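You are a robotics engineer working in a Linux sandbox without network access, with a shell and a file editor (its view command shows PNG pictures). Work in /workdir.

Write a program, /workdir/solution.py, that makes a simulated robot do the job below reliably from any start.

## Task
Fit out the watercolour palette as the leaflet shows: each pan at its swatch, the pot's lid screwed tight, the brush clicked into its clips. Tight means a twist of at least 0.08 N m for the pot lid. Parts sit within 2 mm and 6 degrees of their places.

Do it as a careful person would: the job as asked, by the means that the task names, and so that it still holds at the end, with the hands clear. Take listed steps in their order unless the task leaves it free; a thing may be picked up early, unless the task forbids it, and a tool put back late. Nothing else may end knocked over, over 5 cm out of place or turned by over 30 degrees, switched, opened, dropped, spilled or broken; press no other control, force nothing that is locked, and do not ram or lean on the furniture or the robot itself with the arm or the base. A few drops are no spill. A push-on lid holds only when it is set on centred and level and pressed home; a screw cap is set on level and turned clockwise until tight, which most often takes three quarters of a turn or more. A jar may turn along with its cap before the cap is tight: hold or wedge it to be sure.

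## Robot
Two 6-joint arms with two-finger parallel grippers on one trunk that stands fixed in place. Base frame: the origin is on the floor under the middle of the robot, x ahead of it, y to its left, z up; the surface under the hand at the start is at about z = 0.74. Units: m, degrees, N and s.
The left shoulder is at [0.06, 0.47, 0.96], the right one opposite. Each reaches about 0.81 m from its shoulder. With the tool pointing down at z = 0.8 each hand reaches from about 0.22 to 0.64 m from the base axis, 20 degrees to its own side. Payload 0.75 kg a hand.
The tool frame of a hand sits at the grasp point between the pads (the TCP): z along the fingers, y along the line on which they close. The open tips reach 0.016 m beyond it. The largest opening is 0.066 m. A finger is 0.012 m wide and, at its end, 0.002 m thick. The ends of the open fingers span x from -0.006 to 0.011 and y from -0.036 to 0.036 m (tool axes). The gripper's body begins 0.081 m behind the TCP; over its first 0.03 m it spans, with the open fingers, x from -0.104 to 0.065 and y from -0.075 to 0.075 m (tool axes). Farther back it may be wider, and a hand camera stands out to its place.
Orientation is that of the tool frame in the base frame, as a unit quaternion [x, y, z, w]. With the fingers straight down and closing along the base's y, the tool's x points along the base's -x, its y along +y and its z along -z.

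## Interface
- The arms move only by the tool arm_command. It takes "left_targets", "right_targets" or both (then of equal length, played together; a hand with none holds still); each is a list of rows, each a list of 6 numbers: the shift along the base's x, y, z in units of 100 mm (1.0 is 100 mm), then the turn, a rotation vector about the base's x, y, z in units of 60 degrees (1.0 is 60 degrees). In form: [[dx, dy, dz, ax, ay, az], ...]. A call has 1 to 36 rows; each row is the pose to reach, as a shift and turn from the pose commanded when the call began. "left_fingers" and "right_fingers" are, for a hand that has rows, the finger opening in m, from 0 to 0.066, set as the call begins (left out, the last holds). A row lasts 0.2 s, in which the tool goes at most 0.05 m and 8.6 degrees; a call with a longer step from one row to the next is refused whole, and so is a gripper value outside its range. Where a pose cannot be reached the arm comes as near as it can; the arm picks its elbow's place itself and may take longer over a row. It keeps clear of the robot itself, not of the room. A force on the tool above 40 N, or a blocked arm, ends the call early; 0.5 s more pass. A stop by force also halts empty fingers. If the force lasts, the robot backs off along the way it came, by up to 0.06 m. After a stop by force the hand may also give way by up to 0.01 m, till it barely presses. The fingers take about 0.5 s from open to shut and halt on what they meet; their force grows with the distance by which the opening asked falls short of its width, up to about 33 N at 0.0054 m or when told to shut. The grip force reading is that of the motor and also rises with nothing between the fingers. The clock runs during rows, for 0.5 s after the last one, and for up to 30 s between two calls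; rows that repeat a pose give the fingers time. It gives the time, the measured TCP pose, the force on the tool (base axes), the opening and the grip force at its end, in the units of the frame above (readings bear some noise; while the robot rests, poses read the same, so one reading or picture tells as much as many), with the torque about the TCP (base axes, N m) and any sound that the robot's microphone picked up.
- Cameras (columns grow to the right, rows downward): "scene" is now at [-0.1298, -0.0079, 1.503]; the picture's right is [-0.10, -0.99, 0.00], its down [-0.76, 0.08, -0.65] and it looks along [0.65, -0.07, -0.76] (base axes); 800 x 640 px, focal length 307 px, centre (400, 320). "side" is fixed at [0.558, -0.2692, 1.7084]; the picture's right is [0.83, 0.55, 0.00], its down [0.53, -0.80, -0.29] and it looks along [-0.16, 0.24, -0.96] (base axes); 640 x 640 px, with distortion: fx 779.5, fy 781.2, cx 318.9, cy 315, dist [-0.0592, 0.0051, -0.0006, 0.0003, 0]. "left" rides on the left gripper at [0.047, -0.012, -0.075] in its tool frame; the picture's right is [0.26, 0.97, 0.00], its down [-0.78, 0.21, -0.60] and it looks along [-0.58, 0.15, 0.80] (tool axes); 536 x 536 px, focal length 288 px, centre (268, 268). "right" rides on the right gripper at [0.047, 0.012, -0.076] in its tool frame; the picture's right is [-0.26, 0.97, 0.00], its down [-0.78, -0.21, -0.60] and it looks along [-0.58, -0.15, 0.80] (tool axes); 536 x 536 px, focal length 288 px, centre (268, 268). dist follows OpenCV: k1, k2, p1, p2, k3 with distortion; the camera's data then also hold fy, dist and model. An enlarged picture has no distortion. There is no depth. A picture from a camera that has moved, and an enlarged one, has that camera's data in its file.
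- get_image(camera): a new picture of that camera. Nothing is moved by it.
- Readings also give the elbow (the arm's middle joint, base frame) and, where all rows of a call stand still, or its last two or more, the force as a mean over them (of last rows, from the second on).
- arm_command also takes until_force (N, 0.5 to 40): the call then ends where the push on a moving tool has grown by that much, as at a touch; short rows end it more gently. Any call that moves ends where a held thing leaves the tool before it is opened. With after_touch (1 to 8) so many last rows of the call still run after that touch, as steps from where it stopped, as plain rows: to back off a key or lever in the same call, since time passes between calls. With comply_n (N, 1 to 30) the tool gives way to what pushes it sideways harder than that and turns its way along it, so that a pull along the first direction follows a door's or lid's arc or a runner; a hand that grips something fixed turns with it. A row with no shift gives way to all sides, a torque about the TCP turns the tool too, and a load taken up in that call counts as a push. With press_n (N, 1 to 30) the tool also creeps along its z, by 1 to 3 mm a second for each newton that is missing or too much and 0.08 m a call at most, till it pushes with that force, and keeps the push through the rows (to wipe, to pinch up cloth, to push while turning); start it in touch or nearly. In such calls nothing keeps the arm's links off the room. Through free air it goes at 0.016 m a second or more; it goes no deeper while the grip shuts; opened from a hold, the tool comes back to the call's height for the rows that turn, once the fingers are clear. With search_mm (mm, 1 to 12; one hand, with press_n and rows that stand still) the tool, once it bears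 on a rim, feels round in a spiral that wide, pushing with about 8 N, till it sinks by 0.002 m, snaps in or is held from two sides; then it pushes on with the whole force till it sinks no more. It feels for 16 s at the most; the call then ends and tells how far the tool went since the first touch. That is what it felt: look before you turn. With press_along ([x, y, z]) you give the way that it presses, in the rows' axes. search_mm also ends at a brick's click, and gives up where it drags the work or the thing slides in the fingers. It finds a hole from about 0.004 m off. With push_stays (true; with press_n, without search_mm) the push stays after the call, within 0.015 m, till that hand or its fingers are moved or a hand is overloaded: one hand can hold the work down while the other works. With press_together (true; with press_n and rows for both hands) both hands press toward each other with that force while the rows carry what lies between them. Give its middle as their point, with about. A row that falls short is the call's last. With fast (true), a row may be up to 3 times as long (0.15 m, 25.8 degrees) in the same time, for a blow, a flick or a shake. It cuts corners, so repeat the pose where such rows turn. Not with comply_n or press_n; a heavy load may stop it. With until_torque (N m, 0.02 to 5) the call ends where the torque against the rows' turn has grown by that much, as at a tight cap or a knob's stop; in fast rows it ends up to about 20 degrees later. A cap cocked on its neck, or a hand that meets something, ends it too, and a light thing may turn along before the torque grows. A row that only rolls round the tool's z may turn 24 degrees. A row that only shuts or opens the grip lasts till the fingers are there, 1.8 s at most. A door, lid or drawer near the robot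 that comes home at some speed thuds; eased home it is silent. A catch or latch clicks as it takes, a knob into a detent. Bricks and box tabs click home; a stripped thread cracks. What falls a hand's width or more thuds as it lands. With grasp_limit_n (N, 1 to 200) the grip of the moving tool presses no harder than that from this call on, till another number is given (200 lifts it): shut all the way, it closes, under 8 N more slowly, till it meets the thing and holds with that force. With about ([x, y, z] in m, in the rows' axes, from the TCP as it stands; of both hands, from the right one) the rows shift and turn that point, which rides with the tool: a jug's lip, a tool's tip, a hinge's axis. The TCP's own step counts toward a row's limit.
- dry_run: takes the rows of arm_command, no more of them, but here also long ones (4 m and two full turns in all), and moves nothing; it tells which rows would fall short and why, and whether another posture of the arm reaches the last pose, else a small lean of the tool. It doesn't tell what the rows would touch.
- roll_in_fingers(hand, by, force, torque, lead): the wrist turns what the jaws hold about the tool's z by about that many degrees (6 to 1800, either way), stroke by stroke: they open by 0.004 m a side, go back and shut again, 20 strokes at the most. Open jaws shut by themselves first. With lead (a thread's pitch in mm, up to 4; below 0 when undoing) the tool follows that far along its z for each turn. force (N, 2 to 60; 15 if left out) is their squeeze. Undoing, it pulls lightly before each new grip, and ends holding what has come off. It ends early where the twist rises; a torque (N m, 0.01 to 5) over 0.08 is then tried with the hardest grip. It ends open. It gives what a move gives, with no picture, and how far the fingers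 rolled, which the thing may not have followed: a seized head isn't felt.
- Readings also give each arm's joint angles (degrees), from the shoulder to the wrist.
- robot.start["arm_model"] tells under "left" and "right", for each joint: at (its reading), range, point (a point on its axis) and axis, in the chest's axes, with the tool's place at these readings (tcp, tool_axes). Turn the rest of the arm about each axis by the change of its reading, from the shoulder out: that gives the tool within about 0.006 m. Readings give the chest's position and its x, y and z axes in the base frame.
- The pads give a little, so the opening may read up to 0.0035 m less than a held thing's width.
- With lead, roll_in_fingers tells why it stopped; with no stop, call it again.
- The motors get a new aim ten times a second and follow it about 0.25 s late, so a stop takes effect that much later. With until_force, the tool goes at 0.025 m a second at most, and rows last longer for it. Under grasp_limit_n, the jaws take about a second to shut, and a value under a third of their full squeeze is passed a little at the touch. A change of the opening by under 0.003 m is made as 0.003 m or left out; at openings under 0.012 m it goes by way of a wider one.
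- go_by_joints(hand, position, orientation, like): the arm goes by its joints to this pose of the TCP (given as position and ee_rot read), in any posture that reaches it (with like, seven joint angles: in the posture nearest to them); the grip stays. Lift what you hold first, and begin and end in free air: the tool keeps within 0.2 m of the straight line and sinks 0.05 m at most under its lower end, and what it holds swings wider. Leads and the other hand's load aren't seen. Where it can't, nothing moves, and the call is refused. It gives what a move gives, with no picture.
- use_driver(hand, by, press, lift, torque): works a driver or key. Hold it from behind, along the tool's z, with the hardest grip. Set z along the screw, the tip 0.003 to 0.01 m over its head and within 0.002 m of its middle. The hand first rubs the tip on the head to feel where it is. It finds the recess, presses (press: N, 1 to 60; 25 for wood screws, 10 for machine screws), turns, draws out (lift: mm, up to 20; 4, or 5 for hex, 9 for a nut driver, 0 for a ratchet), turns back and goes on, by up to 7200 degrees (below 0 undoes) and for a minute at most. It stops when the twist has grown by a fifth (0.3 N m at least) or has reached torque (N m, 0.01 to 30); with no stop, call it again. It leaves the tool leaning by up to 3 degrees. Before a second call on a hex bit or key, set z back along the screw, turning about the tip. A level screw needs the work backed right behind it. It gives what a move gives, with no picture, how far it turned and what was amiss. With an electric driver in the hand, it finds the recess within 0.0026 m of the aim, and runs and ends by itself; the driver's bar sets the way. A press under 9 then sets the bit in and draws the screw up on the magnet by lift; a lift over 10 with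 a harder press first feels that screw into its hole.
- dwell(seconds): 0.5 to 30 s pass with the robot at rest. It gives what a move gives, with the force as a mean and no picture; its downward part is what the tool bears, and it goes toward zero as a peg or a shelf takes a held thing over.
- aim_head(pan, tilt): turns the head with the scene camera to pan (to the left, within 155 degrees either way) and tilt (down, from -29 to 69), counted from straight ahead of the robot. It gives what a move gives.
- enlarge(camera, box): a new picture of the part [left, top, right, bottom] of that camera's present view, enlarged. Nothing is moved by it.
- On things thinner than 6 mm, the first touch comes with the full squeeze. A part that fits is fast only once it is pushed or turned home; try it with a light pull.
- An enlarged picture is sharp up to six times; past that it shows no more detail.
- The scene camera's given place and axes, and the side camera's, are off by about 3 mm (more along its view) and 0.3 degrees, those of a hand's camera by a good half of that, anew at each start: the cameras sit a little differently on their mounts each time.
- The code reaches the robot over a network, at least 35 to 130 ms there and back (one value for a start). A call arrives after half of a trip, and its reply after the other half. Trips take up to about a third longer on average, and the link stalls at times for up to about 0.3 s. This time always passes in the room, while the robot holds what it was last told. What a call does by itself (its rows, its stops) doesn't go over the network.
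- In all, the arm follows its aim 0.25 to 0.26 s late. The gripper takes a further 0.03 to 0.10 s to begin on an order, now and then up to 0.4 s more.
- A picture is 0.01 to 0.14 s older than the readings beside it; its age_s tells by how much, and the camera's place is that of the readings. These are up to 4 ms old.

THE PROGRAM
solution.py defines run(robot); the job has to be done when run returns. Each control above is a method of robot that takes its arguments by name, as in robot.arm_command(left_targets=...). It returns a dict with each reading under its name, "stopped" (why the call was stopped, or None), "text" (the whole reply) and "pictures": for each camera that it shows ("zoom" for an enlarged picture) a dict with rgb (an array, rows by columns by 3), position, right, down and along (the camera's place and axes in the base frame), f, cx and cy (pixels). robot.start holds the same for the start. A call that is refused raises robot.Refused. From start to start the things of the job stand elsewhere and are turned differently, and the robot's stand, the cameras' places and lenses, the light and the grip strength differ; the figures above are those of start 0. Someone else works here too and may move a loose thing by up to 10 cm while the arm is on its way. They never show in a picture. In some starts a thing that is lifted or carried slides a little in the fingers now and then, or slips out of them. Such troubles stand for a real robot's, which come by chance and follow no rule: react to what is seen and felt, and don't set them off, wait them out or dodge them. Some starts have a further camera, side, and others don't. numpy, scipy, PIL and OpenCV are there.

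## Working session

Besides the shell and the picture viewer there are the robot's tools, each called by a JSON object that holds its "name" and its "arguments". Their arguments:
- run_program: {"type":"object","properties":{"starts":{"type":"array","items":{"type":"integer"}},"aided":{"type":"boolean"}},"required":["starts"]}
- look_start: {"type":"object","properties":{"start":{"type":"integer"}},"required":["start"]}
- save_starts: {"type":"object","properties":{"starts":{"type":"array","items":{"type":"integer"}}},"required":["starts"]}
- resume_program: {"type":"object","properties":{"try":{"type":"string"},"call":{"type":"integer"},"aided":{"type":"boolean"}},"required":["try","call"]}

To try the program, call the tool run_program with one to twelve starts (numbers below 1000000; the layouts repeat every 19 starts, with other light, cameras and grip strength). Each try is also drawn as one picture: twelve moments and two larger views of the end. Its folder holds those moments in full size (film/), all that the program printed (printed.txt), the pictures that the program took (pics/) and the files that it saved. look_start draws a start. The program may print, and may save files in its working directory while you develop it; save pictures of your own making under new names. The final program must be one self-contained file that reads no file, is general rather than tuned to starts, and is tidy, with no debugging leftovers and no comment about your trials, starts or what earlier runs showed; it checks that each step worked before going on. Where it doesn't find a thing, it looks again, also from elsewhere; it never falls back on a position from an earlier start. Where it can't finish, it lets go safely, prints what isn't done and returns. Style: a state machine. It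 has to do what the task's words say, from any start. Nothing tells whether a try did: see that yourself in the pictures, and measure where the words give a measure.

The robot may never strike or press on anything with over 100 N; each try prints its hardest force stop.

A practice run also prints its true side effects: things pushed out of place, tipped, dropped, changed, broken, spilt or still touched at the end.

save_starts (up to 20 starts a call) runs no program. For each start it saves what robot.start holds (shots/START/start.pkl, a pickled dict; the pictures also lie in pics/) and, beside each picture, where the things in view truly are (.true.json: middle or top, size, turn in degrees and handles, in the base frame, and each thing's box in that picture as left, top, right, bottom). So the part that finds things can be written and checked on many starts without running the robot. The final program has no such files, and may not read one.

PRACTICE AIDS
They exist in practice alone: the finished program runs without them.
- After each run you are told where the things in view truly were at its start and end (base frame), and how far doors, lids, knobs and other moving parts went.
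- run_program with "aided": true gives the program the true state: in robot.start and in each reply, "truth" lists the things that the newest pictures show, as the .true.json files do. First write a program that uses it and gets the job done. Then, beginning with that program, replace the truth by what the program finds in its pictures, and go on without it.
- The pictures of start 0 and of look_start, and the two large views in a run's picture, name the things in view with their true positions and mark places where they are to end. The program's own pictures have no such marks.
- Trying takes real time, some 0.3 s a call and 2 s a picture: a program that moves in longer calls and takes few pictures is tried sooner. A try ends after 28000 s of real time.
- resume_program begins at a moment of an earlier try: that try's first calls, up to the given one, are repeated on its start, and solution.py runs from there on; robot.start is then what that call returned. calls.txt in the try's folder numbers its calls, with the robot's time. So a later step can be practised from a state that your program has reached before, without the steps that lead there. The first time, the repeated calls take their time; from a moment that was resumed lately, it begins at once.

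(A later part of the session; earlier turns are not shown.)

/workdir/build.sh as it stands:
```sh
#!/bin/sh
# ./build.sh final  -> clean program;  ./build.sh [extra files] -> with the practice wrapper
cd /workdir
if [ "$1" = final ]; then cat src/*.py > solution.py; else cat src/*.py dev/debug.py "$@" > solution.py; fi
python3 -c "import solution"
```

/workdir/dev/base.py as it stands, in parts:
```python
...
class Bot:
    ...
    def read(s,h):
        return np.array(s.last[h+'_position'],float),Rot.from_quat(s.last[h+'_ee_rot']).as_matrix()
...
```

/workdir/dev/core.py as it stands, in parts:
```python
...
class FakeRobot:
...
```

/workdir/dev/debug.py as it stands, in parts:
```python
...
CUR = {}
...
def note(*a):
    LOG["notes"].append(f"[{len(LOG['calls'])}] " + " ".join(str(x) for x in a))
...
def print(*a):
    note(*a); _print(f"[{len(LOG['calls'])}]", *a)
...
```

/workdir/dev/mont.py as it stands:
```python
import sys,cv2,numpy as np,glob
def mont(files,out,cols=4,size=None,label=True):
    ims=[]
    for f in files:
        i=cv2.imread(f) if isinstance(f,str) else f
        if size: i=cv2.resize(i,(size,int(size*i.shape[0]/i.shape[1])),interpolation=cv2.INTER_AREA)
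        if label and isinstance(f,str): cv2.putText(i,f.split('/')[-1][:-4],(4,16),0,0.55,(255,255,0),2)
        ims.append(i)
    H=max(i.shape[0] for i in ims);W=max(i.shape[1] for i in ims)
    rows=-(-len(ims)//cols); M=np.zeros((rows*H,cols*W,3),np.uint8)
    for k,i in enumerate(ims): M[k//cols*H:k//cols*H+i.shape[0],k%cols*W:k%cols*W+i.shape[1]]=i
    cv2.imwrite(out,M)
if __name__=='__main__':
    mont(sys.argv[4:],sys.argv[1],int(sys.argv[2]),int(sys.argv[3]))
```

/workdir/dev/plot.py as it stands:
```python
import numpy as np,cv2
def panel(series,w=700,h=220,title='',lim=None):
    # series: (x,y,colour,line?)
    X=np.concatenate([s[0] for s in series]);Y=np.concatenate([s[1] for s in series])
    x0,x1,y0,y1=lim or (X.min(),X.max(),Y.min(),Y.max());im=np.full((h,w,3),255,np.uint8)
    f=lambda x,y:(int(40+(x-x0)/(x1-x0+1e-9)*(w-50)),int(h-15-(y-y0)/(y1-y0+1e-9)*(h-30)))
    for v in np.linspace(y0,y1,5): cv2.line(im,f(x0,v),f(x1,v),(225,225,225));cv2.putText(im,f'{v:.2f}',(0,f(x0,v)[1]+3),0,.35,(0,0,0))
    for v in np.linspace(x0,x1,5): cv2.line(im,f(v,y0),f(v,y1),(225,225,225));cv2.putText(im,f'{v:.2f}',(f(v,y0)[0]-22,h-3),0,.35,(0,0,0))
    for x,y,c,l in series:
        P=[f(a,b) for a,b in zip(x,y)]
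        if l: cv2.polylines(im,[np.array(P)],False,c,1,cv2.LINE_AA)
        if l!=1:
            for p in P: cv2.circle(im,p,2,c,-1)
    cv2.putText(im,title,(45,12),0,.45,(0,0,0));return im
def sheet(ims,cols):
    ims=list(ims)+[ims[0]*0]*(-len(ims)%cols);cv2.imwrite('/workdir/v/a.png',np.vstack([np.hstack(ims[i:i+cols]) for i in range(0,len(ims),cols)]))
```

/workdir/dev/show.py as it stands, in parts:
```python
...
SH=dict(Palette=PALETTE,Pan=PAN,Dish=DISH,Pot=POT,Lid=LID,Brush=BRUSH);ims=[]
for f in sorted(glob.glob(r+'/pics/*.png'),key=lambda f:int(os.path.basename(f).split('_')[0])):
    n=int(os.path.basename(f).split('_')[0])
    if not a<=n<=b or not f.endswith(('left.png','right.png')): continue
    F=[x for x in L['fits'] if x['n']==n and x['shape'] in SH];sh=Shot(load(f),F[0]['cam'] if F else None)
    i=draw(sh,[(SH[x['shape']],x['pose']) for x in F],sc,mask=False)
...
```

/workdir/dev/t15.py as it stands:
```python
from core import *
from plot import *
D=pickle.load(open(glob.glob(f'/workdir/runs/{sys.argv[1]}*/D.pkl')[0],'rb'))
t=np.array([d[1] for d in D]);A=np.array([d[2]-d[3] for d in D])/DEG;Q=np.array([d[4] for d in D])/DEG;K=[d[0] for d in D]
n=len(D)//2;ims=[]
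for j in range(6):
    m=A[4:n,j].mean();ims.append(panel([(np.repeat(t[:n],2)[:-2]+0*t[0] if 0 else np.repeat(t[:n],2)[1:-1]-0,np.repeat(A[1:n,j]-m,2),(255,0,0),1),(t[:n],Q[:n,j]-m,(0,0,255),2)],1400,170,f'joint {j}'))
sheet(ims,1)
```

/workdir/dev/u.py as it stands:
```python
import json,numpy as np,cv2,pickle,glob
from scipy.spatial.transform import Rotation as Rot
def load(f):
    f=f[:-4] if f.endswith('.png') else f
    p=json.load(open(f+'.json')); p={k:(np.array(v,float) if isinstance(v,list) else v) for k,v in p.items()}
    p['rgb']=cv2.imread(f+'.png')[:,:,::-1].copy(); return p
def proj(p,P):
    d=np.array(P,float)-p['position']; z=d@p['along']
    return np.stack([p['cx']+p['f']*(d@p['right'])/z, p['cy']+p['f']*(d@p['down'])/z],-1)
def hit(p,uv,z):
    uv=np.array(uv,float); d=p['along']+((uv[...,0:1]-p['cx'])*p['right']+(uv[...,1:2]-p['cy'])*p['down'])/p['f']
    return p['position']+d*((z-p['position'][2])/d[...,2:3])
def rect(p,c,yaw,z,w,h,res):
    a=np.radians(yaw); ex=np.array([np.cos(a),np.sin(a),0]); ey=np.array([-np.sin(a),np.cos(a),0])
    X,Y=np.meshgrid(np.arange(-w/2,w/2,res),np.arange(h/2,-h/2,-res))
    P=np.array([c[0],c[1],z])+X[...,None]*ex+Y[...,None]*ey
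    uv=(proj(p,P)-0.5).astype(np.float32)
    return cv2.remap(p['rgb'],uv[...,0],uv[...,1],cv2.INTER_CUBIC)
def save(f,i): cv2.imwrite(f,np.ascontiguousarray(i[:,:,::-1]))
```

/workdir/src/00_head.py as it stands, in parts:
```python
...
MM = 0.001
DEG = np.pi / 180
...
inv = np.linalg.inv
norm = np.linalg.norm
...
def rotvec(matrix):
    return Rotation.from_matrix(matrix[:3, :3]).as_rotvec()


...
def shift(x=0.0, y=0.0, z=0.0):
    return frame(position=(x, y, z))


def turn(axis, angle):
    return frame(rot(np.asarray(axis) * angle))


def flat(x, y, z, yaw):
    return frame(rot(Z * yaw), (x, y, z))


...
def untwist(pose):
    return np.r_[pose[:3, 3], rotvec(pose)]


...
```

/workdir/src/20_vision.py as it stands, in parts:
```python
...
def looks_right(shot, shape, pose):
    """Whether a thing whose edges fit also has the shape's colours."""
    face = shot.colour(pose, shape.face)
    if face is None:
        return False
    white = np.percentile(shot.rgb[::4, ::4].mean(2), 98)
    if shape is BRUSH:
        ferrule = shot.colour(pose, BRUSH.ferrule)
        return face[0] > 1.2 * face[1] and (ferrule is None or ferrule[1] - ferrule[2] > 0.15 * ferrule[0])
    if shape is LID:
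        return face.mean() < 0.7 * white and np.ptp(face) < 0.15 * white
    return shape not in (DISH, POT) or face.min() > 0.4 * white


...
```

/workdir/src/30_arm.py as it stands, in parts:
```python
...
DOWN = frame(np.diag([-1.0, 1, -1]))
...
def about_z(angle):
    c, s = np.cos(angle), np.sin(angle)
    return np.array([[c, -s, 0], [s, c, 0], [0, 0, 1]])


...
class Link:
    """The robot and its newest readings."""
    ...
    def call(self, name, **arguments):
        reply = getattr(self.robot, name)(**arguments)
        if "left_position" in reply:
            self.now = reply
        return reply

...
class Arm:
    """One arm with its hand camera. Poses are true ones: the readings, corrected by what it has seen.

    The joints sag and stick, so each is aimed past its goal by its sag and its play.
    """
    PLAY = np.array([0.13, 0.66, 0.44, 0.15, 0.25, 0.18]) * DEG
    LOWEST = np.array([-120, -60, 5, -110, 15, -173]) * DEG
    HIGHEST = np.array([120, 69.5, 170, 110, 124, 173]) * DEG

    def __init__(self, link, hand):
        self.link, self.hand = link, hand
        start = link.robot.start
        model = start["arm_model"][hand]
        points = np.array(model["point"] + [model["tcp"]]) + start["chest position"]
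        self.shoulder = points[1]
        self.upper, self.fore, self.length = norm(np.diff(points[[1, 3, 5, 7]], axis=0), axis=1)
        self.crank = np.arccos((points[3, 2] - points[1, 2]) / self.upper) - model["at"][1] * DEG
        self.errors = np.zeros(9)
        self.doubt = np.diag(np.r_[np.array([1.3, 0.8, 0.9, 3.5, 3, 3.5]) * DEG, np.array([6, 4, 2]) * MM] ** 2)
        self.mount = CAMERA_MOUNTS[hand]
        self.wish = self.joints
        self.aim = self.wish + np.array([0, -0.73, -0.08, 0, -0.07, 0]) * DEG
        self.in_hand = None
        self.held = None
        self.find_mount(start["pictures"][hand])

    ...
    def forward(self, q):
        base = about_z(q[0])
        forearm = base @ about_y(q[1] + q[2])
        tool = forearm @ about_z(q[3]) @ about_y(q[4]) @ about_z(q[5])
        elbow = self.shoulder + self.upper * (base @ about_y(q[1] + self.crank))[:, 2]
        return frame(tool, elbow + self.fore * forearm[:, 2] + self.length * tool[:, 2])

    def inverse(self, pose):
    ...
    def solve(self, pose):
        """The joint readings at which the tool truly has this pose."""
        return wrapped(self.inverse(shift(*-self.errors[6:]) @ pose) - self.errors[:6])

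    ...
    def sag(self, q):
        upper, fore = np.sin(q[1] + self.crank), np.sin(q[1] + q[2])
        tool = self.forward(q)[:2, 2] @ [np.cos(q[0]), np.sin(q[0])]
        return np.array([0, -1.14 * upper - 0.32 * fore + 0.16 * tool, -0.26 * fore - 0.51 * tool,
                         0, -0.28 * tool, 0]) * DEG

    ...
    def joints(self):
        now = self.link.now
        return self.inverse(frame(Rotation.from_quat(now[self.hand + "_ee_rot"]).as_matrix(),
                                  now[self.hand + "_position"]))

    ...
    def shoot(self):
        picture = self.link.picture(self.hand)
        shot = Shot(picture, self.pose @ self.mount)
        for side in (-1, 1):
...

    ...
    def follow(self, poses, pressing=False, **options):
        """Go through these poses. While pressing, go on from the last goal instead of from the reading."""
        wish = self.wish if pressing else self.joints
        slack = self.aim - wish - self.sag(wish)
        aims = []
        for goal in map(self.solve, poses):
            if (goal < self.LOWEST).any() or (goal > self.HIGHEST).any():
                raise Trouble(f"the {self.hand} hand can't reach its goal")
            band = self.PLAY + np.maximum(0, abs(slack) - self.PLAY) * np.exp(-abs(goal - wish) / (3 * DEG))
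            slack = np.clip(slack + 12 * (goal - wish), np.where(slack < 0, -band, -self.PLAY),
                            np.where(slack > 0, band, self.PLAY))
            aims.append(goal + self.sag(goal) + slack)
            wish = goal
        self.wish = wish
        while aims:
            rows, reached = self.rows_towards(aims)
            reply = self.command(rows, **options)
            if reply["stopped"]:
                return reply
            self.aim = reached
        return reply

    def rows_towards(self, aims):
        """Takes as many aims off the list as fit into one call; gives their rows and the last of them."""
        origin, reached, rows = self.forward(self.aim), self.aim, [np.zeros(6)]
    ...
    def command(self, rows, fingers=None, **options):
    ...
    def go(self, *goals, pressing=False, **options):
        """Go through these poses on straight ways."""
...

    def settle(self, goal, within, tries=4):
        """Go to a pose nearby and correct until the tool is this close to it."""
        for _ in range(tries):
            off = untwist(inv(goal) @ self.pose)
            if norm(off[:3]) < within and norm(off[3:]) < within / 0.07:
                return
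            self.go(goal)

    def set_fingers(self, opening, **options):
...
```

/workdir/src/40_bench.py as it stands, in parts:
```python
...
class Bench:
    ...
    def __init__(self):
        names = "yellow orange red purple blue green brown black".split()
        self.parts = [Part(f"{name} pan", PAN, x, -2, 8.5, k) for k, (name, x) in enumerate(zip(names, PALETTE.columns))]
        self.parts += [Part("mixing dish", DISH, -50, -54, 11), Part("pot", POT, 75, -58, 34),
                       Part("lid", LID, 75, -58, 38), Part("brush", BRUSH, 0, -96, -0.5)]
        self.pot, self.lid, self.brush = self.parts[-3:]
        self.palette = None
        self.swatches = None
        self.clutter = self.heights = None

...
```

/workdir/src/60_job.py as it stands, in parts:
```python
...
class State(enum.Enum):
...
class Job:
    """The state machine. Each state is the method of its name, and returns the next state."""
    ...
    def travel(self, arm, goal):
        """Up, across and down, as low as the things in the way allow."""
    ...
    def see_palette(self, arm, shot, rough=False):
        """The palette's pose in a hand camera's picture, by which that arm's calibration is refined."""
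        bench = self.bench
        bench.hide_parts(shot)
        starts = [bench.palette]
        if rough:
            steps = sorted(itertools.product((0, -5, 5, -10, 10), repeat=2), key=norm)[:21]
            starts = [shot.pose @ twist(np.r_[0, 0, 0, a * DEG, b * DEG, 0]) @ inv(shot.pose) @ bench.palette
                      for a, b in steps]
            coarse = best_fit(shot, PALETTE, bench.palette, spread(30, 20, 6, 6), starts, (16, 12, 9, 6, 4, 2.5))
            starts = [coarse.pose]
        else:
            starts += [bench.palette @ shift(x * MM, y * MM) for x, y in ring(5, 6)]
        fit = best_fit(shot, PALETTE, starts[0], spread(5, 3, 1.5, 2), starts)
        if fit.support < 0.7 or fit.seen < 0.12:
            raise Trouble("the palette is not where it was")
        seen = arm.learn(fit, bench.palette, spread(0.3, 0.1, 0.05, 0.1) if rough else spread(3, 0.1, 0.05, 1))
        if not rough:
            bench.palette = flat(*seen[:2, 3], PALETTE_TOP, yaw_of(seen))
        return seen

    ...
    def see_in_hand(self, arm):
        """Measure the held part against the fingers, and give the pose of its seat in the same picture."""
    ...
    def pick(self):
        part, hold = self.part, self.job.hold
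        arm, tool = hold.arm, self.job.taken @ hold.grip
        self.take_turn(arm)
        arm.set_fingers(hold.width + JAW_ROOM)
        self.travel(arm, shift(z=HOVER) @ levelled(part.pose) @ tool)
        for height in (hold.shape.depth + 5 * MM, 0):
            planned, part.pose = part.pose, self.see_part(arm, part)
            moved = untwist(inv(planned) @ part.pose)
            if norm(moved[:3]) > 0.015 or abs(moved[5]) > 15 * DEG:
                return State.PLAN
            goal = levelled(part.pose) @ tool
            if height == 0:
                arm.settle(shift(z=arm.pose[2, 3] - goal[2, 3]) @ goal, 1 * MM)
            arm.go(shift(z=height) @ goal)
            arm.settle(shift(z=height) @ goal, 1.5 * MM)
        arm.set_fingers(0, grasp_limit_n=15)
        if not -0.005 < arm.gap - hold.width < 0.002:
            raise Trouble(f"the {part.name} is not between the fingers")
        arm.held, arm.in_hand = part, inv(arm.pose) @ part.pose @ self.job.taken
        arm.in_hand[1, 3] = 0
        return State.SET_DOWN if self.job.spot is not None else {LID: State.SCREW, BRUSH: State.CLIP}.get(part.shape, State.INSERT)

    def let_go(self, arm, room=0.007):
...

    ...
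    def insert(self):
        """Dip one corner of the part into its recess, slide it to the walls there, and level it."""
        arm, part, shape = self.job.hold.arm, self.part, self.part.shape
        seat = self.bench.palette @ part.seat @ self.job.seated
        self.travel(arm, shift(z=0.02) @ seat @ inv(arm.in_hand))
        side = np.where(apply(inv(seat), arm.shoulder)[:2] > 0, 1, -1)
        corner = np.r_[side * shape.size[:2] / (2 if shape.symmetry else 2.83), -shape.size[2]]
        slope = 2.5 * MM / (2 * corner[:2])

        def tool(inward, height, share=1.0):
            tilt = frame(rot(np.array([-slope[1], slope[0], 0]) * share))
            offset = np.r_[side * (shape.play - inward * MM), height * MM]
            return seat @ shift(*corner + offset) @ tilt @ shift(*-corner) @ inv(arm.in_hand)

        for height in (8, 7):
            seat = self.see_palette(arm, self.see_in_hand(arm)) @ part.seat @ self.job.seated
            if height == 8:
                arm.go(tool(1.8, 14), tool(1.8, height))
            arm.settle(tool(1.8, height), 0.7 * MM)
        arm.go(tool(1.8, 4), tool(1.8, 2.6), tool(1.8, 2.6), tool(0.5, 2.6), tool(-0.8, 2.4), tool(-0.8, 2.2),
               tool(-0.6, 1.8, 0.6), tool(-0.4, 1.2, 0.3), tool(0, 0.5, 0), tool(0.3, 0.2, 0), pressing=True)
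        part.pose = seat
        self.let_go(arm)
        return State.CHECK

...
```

View /workdir/v/a.png

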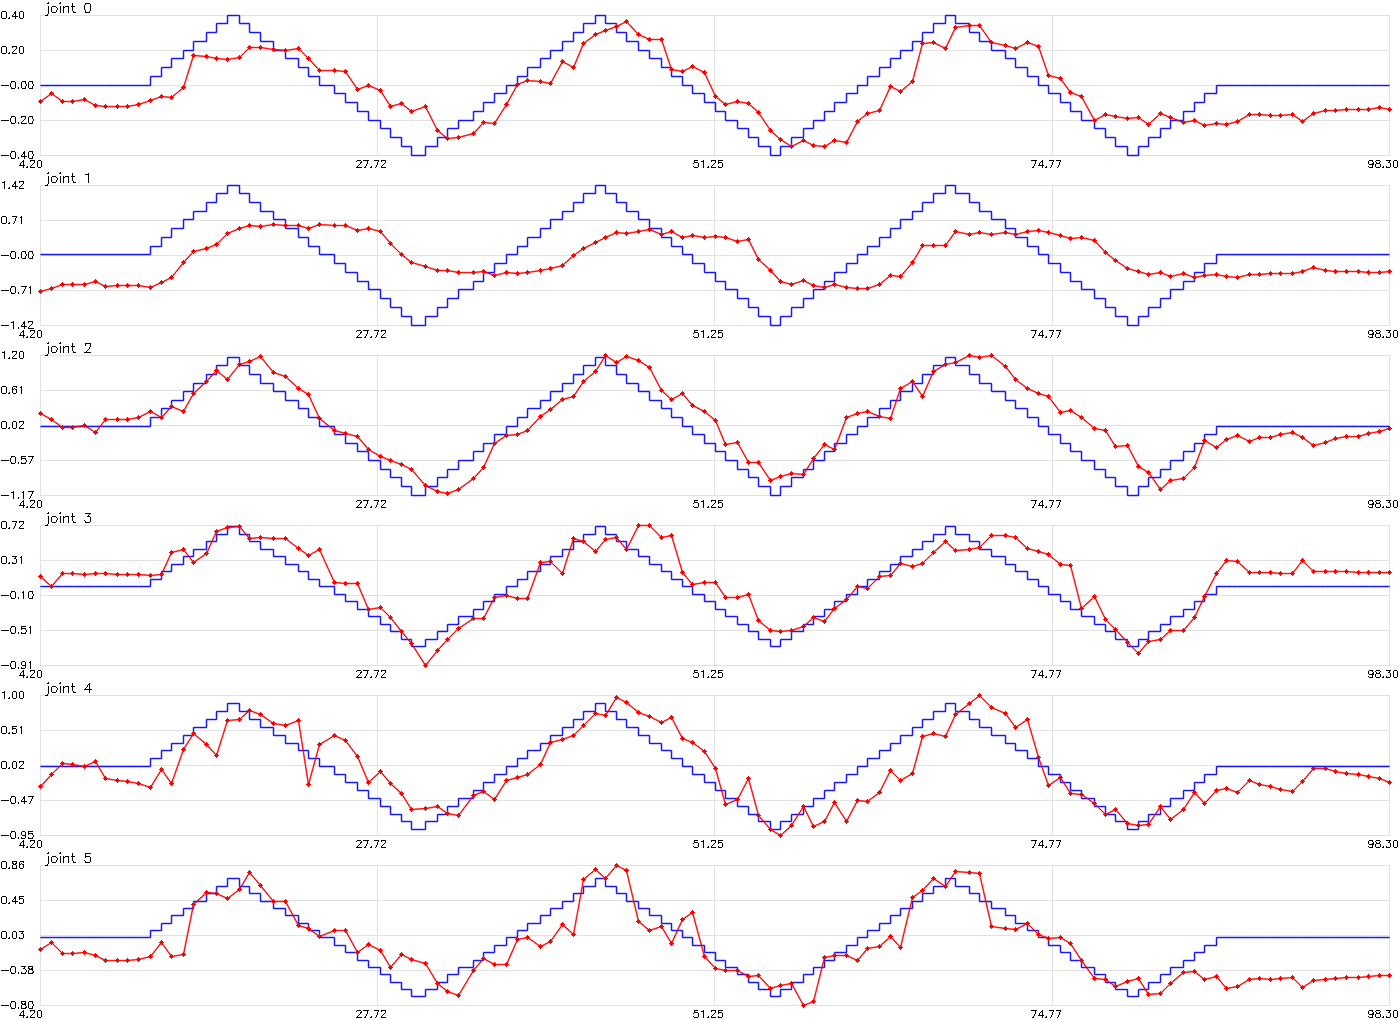

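```bash
cd /workdir; cat > dev/x2.py <<'E'
def exp(self):
    CUR["job"] = self
    D = []
    arm = self.arms[0]
    pose = flat(.42, .05, .83, 1.5) @ DOWN @ turn(Y, .2)
    arm.go(pose); a0 = arm.aim.copy(); P = arm.forward(a0)
    r = self.link.call("go_by_joints", hand="left", position=P[:3, 3].tolist(), orientation=Rotation.from_matrix(P[:3, :3]).as_quat().tolist())
    def rec(kind):
        D.append((kind, len(D), arm.aim.copy(), arm.sag(arm.aim), arm.joints))
    rec("go")
    for amp, n, hold in ((np.array([.4, 1.4, 1.2, .7, .9, .7]), 8, 0), (np.array([0, 1.4, 0, 0, 0, 0]), 1, 0), (np.array([.4, 1.4, 1.2, .7, .9, .7]), 1, 5), (np.array([.04, .14, .12, .07, .09, .07]), 1, 0)):
        for k in range(1, 33):
            target = a0 + amp * DEG * (2 / np.pi) * np.arcsin(np.sin(k * 2 * np.pi / 32))
            rows, reached = arm.rows_towards(list(np.linspace(arm.aim, target, n + 1)[1:]) + [target] * hold)
            arm.command(rows); arm.aim = reached; rec("step")
    pickle.dump(D + D, open("D.pkl", "wb"))
Job.run = exp
E
./build.sh dev/x2.py
```

```text
(no output)
```

{"name": "run_program", "arguments": {"starts": [0], "aided": true}}

```text
start 0: the program ran to its end; ended at 180 s after 130 calls; force stops 0; side effects: none; picture: runs/010_start0/film.png
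truly, at the start (base frame, m): watercolour palette middle [0.425, -0.052, 0.748], turned -90.0 degrees; paint pan middle [0.427, 0.194, 0.747], turned -132.0 degrees; paint pan middle [0.382, 0.134, 0.747], turned -66.0 degrees; paint pan middle [0.515, 0.13, 0.747], turned 42.0 degrees; paint pan middle [0.24, 0.167, 0.747], turned -173.0 degrees; paint pan middle [0.324, 0.186, 0.747], turned 129.0 degrees; paint pan middle [0.503, 0.217, 0.747], turned -152.0 degrees; paint pan middle [0.281, 0.253, 0.747], turned -100.0 degrees; paint pan middle [0.452, 0.117, 0.747], turned 52.0 degrees; mixing dish middle [0.52, -0.226, 0.748], turned 1.0 degrees; water pot middle [0.397, -0.234, 0.759], turned -22.0 degrees; pot lid middle [0.31, -0.332, 0.746], turned 164.0 degrees; travel brush middle [0.239, -0.191, 0.752], turned -101.0 degrees; brush rest middle [0.24, -0.187, 0.746], turned -101.0 degrees; mould rib middle [0.282, 0.355, 0.747], turned -90.0 degrees; mould rib middle [0.282, 0.4, 0.747], turned -90.0 degrees
truly, at the end (base frame, m): watercolour palette middle [0.473, -0.076, 0.748], turned -90.0 degrees; paint pan middle [0.427, 0.194, 0.747], turned -132.0 degrees; paint pan middle [0.382, 0.134, 0.747], turned -66.0 degrees; paint pan middle [0.515, 0.13, 0.747], turned 42.0 degrees; paint pan middle [0.24, 0.167, 0.747], turned -173.0 degrees; paint pan middle [0.324, 0.186, 0.747], turned 129.0 degrees; paint pan middle [0.503, 0.217, 0.747], turned -152.0 degrees; paint pan middle [0.281, 0.253, 0.747], turned -100.0 degrees; paint pan middle [0.452, 0.117, 0.747], turned 52.0 degrees; mixing dish middle [0.52, -0.226, 0.748], turned 1.0 degrees; water pot middle [0.397, -0.234, 0.759], turned -22.0 degrees; pot lid middle [0.31, -0.332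, 0.746], turned 164.0 degrees; travel brush middle [0.239, -0.191, 0.752], turned -101.0 degrees; brush rest middle [0.24, -0.187, 0.746], turned -101.0 degrees; palette leaflet middle [0.719, -0.065, 0.873], turned -88.0 degrees; mould rib middle [0.282, 0.355, 0.747], turned -90.0 degrees
```

```bash
cd /workdir; python3 dev/t15.py 010
```

```text
(no output)
```

View /workdir/v/a.png

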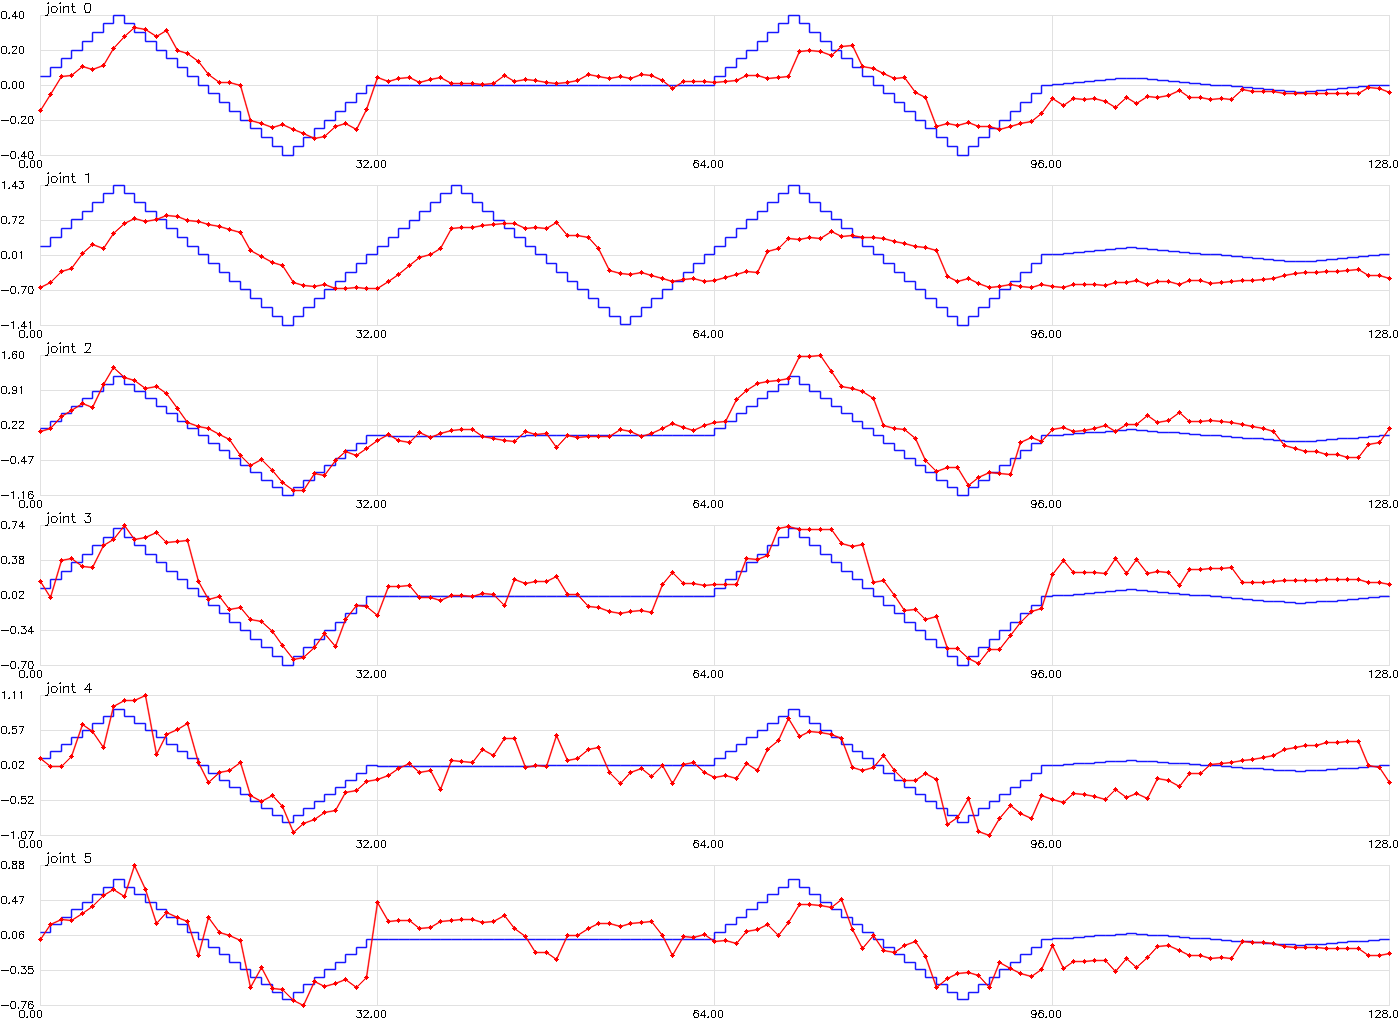

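```bash
cd /workdir; cat > dev/t17.py <<'E'
from core import *
from plot import *
r=glob.glob(f'/workdir/runs/{sys.argv[1]}*')[0];D=pickle.load(open(r+'/D.pkl','rb'));D=D[:len(D)//2];L=pickle.load(open(r+'/log.pkl','rb'))
arm=Arm(Link(FakeRobot(0)),'left')
A=np.array([arm.forward(d[2]-d[3]) for d in D]);Q=np.array([arm.forward(d[4]) for d in D]);t=np.arange(len(D));q0=D[0][4][0]
R=about_z(q0);ims=[]
for j,n in enumerate(['radial','tang','z']):
    a=(A[:,:3,3]-A[0,:3,3])@R[:,j]*1e3;q=(Q[:,:3,3]-A[0,:3,3])@R[:,j]*1e3
    ims.append(panel([(t,a,(255,0,0),1),(t,q,(0,0,255),2)],1400,170,n))
J=np.array([e['res']['left_joint angles'] for e in L['calls'][1:]])[:,[0,1,3,4,5,6]]*[-1,1,1,-1,1,-1];q=np.array([d[4] for d in D])/DEG
for j in (1,2,4): ims.append(panel([(t,J[:,j],(0,150,0),1),(t,q[:,j],(0,0,255),2)],1400,150,f'j{j} read(green) vs from pose'))
sheet(ims,1)
E
python3 dev/t17.py 010
```

```text
(no output)
```

View /workdir/v/a.png

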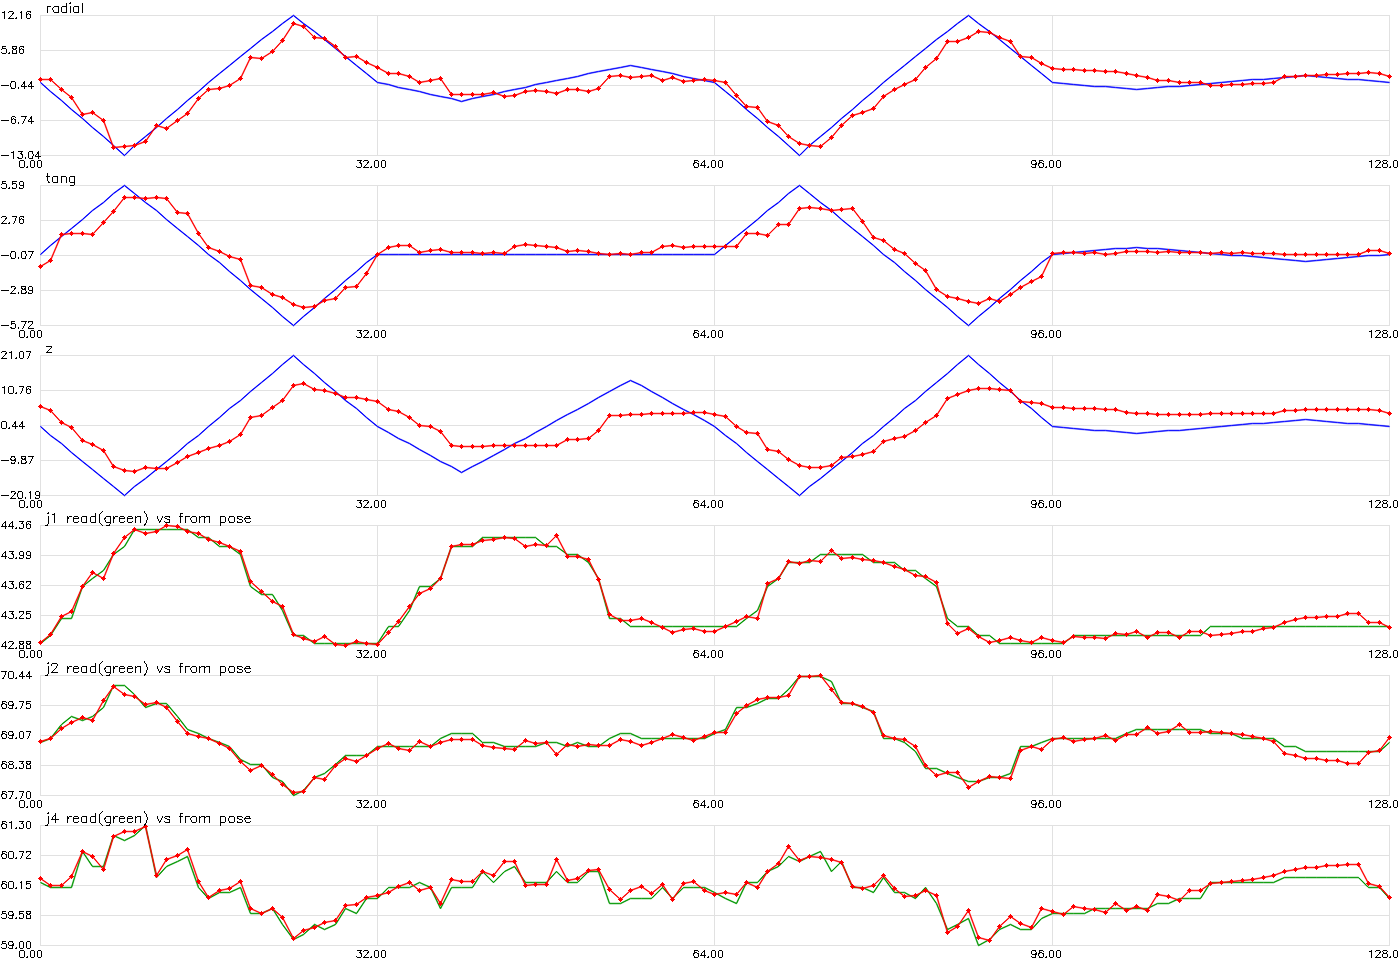

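```bash
cd /workdir; python3 - <<'E'
p='src/30_arm.py';s=open(p).read()
s=s.replace("PLAY = np.array([0.13, 0.66, 0.44, 0.15, 0.25, 0.18]) * DEG","PLAY = np.array([0.11, 0.7, 0.32, 0.1, 0.2, 0.13]) * DEG")
s=s.replace('''        self.aim = self.wish + np.array([0, -0.73, -0.08, 0, -0.07, 0]) * DEG
''','''        self.aim = self.inverse(shift(*start[hand + "_position"]) @ shift(z=6 * MM) @ DOWN)
        self.bias = np.zeros(6)
''')
s=s.replace('''        return np.array([0, -1.14 * upper - 0.32 * fore + 0.16 * tool, -0.26 * fore - 0.51 * tool,
                         0, -0.28 * tool, 0]) * DEG''','''        return self.bias + np.array([0, -1.14 * upper - 0.32 * fore + 0.16 * tool, -0.26 * fore - 0.51 * tool,
                                     0, -0.28 * tool, 0]) * DEG''')
s=s.replace('''        self.wish = wish
        while aims:''','''        self.wish = wish
        aims.append(aims[-1])
        while aims:''')
s=s.replace('''            self.aim = reached
        return reply
''','''            self.aim = reached
        if not pressing:
            self.bias += 0.25 * np.clip(wish - self.joints, -0.5 * DEG, 0.5 * DEG)
        return reply
''')
s=s.replace('''    def settle(self, goal, within, tries=4):
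        """Go to a pose nearby and correct until the tool is this close to it."""
        for _ in range(tries):
            off = untwist(inv(goal) @ self.pose)
            if norm(off[:3]) < within and norm(off[3:]) < within / 0.07:
                return
            self.go(goal)
''','''    def settle(self, goal, sideways, height, tries=5):
        """Go to a pose nearby, and correct until the tool is this close to it."""
        for _ in range(tries):
            off, turned = self.pose[:3, 3] - goal[:3, 3], rotvec(self.pose @ inv(goal))
            if norm(off[:2]) < sideways and abs(off[2]) < height and norm(turned) < 0.8 * DEG:
                return
            self.go(goal)
''')
open(p,'w').write(s)
p='src/60_job.py';s=open(p).read()
s=s.replace('''            if height == 0:
                arm.settle(shift(z=arm.pose[2, 3] - goal[2, 3]) @ goal, 1 * MM)
            arm.go(shift(z=height) @ goal)
            arm.settle(shift(z=height) @ goal, 1.5 * MM)
''','''            arm.settle(shift(z=height) @ goal, 1.8 * MM, 1.2 * MM if height == 0 else 3 * MM)
''')
s=s.replace("arm.settle(tool(1.8, height), 0.7 * MM)","arm.settle(tool(2.5, height), (1.5 if height == 9 else 1) * MM, 2 * MM)")
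s=s.replace("for height in (8, 7):","for height in (9, 8.5):").replace('''            if height == 8:
                arm.go(tool(1.8, 14), tool(1.8, height))''','''            if height == 9:
                arm.go(tool(2.5, 16), tool(2.5, height))''')
s=s.replace('''        arm.go(tool(1.8, 4), tool(1.8, 2.6), tool(1.8, 2.6), tool(0.5, 2.6), tool(-0.8, 2.4), tool(-0.8, 2.2),
               tool(-0.6, 1.8, 0.6), tool(-0.4, 1.2, 0.3), tool(0, 0.5, 0), tool(0.3, 0.2, 0), pressing=True)''','''        arm.go(tool(2.5, 5), tool(2.5, 2), tool(2.5, 2), tool(0.5, 2), tool(-1.5, 2), tool(-1.5, 1.5),
               tool(-1.2, 1, 0.6), tool(-0.8, 0.5, 0.3), tool(0, 0, 0), tool(0.3, -1, 0), pressing=True)''')
s=s.replace("fit.seen < 0.12","fit.seen < 0.06")
open(p,'w').write(s)
p='src/40_bench.py';s=open(p).read()
s=s.replace("x, -2, 8.5, k)","x, -2, 7.7, k)").replace("-50, -54, 11)","-50, -54, 10.2)").replace("75, -58, 34)","75, -58, 33.2)")
open(p,'w').write(s)
p='dev/show.py';s=open(p).read()
s=s.replace('''for f in sorted(glob.glob(r+'/pics/*.png'),key=lambda f:int(os.path.basename(f).split('_')[0])):
    n=int(os.path.basename(f).split('_')[0])
    if not a<=n<=b or not f.endswith(('left.png','right.png')): continue
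''','''for n,f in hand_pics(r,L).items():
    if not a<=n<=b: continue
''')
open(p,'w').write(s)
E
cat >> dev/core.py <<'E'
def hand_pics(r,L):
    fs=[f for f in sorted(glob.glob(r+'/pics/*.png'),key=lambda f:int(os.path.basename(f).split('_')[0])) if f.endswith(('left.png','right.png')) and not os.path.basename(f).startswith('000')]
    ns=[e['n'] for e in L['calls'] if e['name']=='get_image' and e['args']['camera'] in('left','right')]
    return dict(zip(ns[::-1],fs[::-1]).__reversed__() if 0 else list(zip(ns[::-1],fs[::-1]))[::-1])
E
cat > dev/only.py <<'E'
def only(*names):
    def choose(self):
        waiting = [p for p in self.bench.parts if not p.placed and p.name in names]
        if not waiting: return State.INSPECT
        if self.part is not waiting[0]: self.part, self.relays = waiting[0], 0
        return State.SEARCH if self.part.pose is None else State.PLAN
    Job.choose = choose
    _init = Job.__init__
    def init(self, robot):
        _init(self, robot)
        if not any("pan" in n for n in names): self.uncalibrated = self.arms[1:]
    Job.__init__ = init
def tru(self, *names):
    return [(t["name"], t.get("centre"), t.get("yaw")) for t in self.link.picture and self.link.call("get_image", camera="side").get("truth", []) if any(n in t["name"] for n in names)]
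E
cat > dev/x3.py <<'E'
only("pot", "lid")
def screw(self):
    CUR["state"] = "screw"
    arm, part = self.job.hold.arm, self.part
    seat = self.bench.palette @ part.seat @ self.job.seated
    q = arm.solve(seat @ inv(arm.in_hand))
    spin = turn(Z, (q[5] + 160 * DEG))
    seat = seat @ spin
    self.travel(arm, shift(z=0.018) @ seat @ inv(arm.in_hand))
    for h in (12, 11):
        seat = self.see_palette(arm, self.see_in_hand(arm)) @ part.seat @ self.job.seated @ spin
        arm.settle(shift(z=h * MM) @ seat @ inv(arm.in_hand), 0.8 * MM, 2 * MM)
    def say(w):
        n = self.link.now
        print(w, (inv(seat) @ arm.pose @ arm.in_hand)[:3, 3] / MM, f"roll {arm.joints[5] / DEG:.0f}", n["right_wrist_force"], n["right_ft_torque"], n["right_finger_gap"], n["stopped"], [(k, v) for k, v in n.items() if "sound" in k or "heard" in k])
    say("above")
    arm.go(*[shift(z=h * MM) @ seat @ inv(arm.in_hand) for h in (8, 5, 2, 0, -2)], pressing=True); say("down")
    r = self.link.call("get_image", camera="right"); print([t for t in r.get("truth", []) if "pot" in t["name"]])
    for k in range(10):
        aims = [arm.aim + np.r_[np.zeros(5), d * DEG] for d in (8, 16, 24, 32)]
        rows, reached = arm.rows_towards(aims); arm.command(rows); arm.aim = reached; say("turn")
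        r = self.link.call("get_image", camera="right"); note([(t["centre"], t["yaw"]) for t in r.get("truth", []) if "pot" in t["name"]])
    self.let_go(arm); arm.shoot()
    return State.FINISH
Job.screw = screw
E
./build.sh dev/only.py dev/x3.py
```

```text
(no output)
```

{"name": "run_program", "arguments": {"starts": [2], "aided": true}}

```text
start 2: the program ran to its end; ended at 140 s after 54 calls; force stops 0; side effects: none; picture: runs/011_start2/film.png
truly, at the start (base frame, m): watercolour palette middle [0.481, -0.067, 0.748], turned -91.0 degrees; paint pan middle [0.415, 0.199, 0.747], turned 132.0 degrees; paint pan middle [0.241, 0.087, 0.747], turned 2.0 degrees; paint pan middle [0.578, 0.167, 0.747], turned -164.0 degrees; paint pan middle [0.296, 0.136, 0.747], turned -78.0 degrees; paint pan middle [0.35, 0.28, 0.747], turned 170.0 degrees; paint pan middle [0.482, 0.237, 0.747], turned -26.0 degrees; paint pan middle [0.301, 0.23, 0.747], turned 86.0 degrees; paint pan middle [0.473, 0.144, 0.747], turned 116.0 degrees; mixing dish middle [0.549, -0.346, 0.748], turned 15.0 degrees; water pot middle [0.437, -0.245, 0.759], turned -172.0 degrees; pot lid middle [0.343, -0.316, 0.746], turned 96.0 degrees; travel brush middle [0.268, -0.143, 0.752], turned -77.0 degrees; brush rest middle [0.268, -0.139, 0.746], turned -77.0 degrees; mould rib middle [0.282, 0.355, 0.747], turned -90.0 degrees; mould rib middle [0.282, 0.4, 0.747], turned -90.0 degrees
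truly, at the end (base frame, m): watercolour palette middle [0.481, -0.067, 0.748], turned -91.0 degrees; paint pan middle [0.415, 0.199, 0.747], turned 132.0 degrees; paint pan middle [0.241, 0.087, 0.747], turned 2.0 degrees; paint pan middle [0.578, 0.167, 0.747], turned -164.0 degrees; paint pan middle [0.296, 0.136, 0.747], turned -78.0 degrees; paint pan middle [0.35, 0.28, 0.747], turned 170.0 degrees; paint pan middle [0.482, 0.237, 0.747], turned -26.0 degrees; paint pan middle [0.301, 0.23, 0.747], turned 86.0 degrees; paint pan middle [0.473, 0.144, 0.747], turned 116.0 degrees; mixing dish middle [0.549, -0.346, 0.748], turned 15.0 degrees; water pot middle [0.437, -0.245, 0.759], turned -172.0 degrees; pot lid middle [0.343, -0.316, 0.746], turned 96.0 degrees; travel brush middle [0.268, -0.143, 0.752], turned -77.0 degrees; mould rib middle [0.282, 0.4, 0.747], turned -90.0 degrees; mould rib middle [0.282, 0.445, 0.747], turned -90.0 degrees; mould rib middle [0.282, 0.355, 0.747], turned -90.0 degrees
[13] PICK: the pot is not where it was
[21] PICK: the pot is not where it was
[29] PICK: the pot is not where it was
[37] PICK: the pot is not where it was
[45] PICK: the pot is not where it was
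[53] PICK: the pot is not where it was
```

```bash
cd /workdir; python3 dev/show.py 011 -c 10 13; python3 dev/show.py 011 8 13 1.2 3
```

```text
10 pic r Palette 1.00/0.87 d[ 0.09 -0.83  0.68 -0.32  0.07 -0.03] Palette 1.00/0.87 d[ 0.   -0.03 -0.04  0.05 -0.03  0.01]
11 pick set_fingers r 1 [ 477.3  -122.8   921.29] off [-0.1  0.2 -2.3] 0.5d F [4. 3. 3.] gap 0.05 
12 pick travel/go r 19 [ 438.17 -251.26  804.58] off [ 0.7 -1.2 -0.9] 0.6d F [ 8.  4. -4.] gap 0.05 
13 pic r Pot 0.90/1.00 d[-0.18 -0.89  1.44  0.04 -0.27 -0.  ]
```

View /workdir/v/a.png

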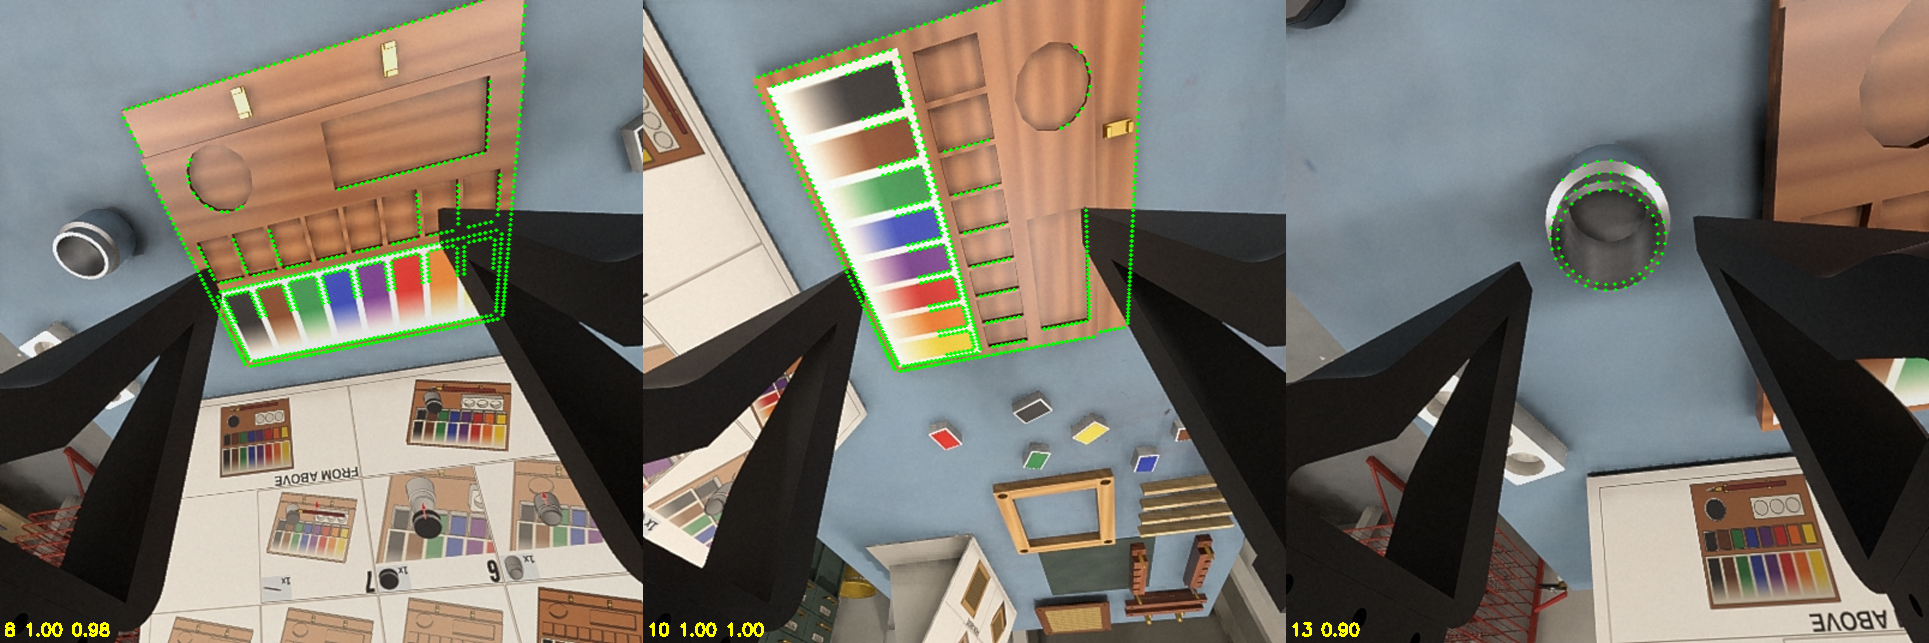

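```bash
cd /workdir; sed -i 's/return shape not in (DISH, POT) or face.min() > 0.4 \* white/return shape is not DISH or face.min() > 0.5 * white/' src/20_vision.py; ./build.sh dev/only.py dev/x3.py
```

```text
(no output)
```

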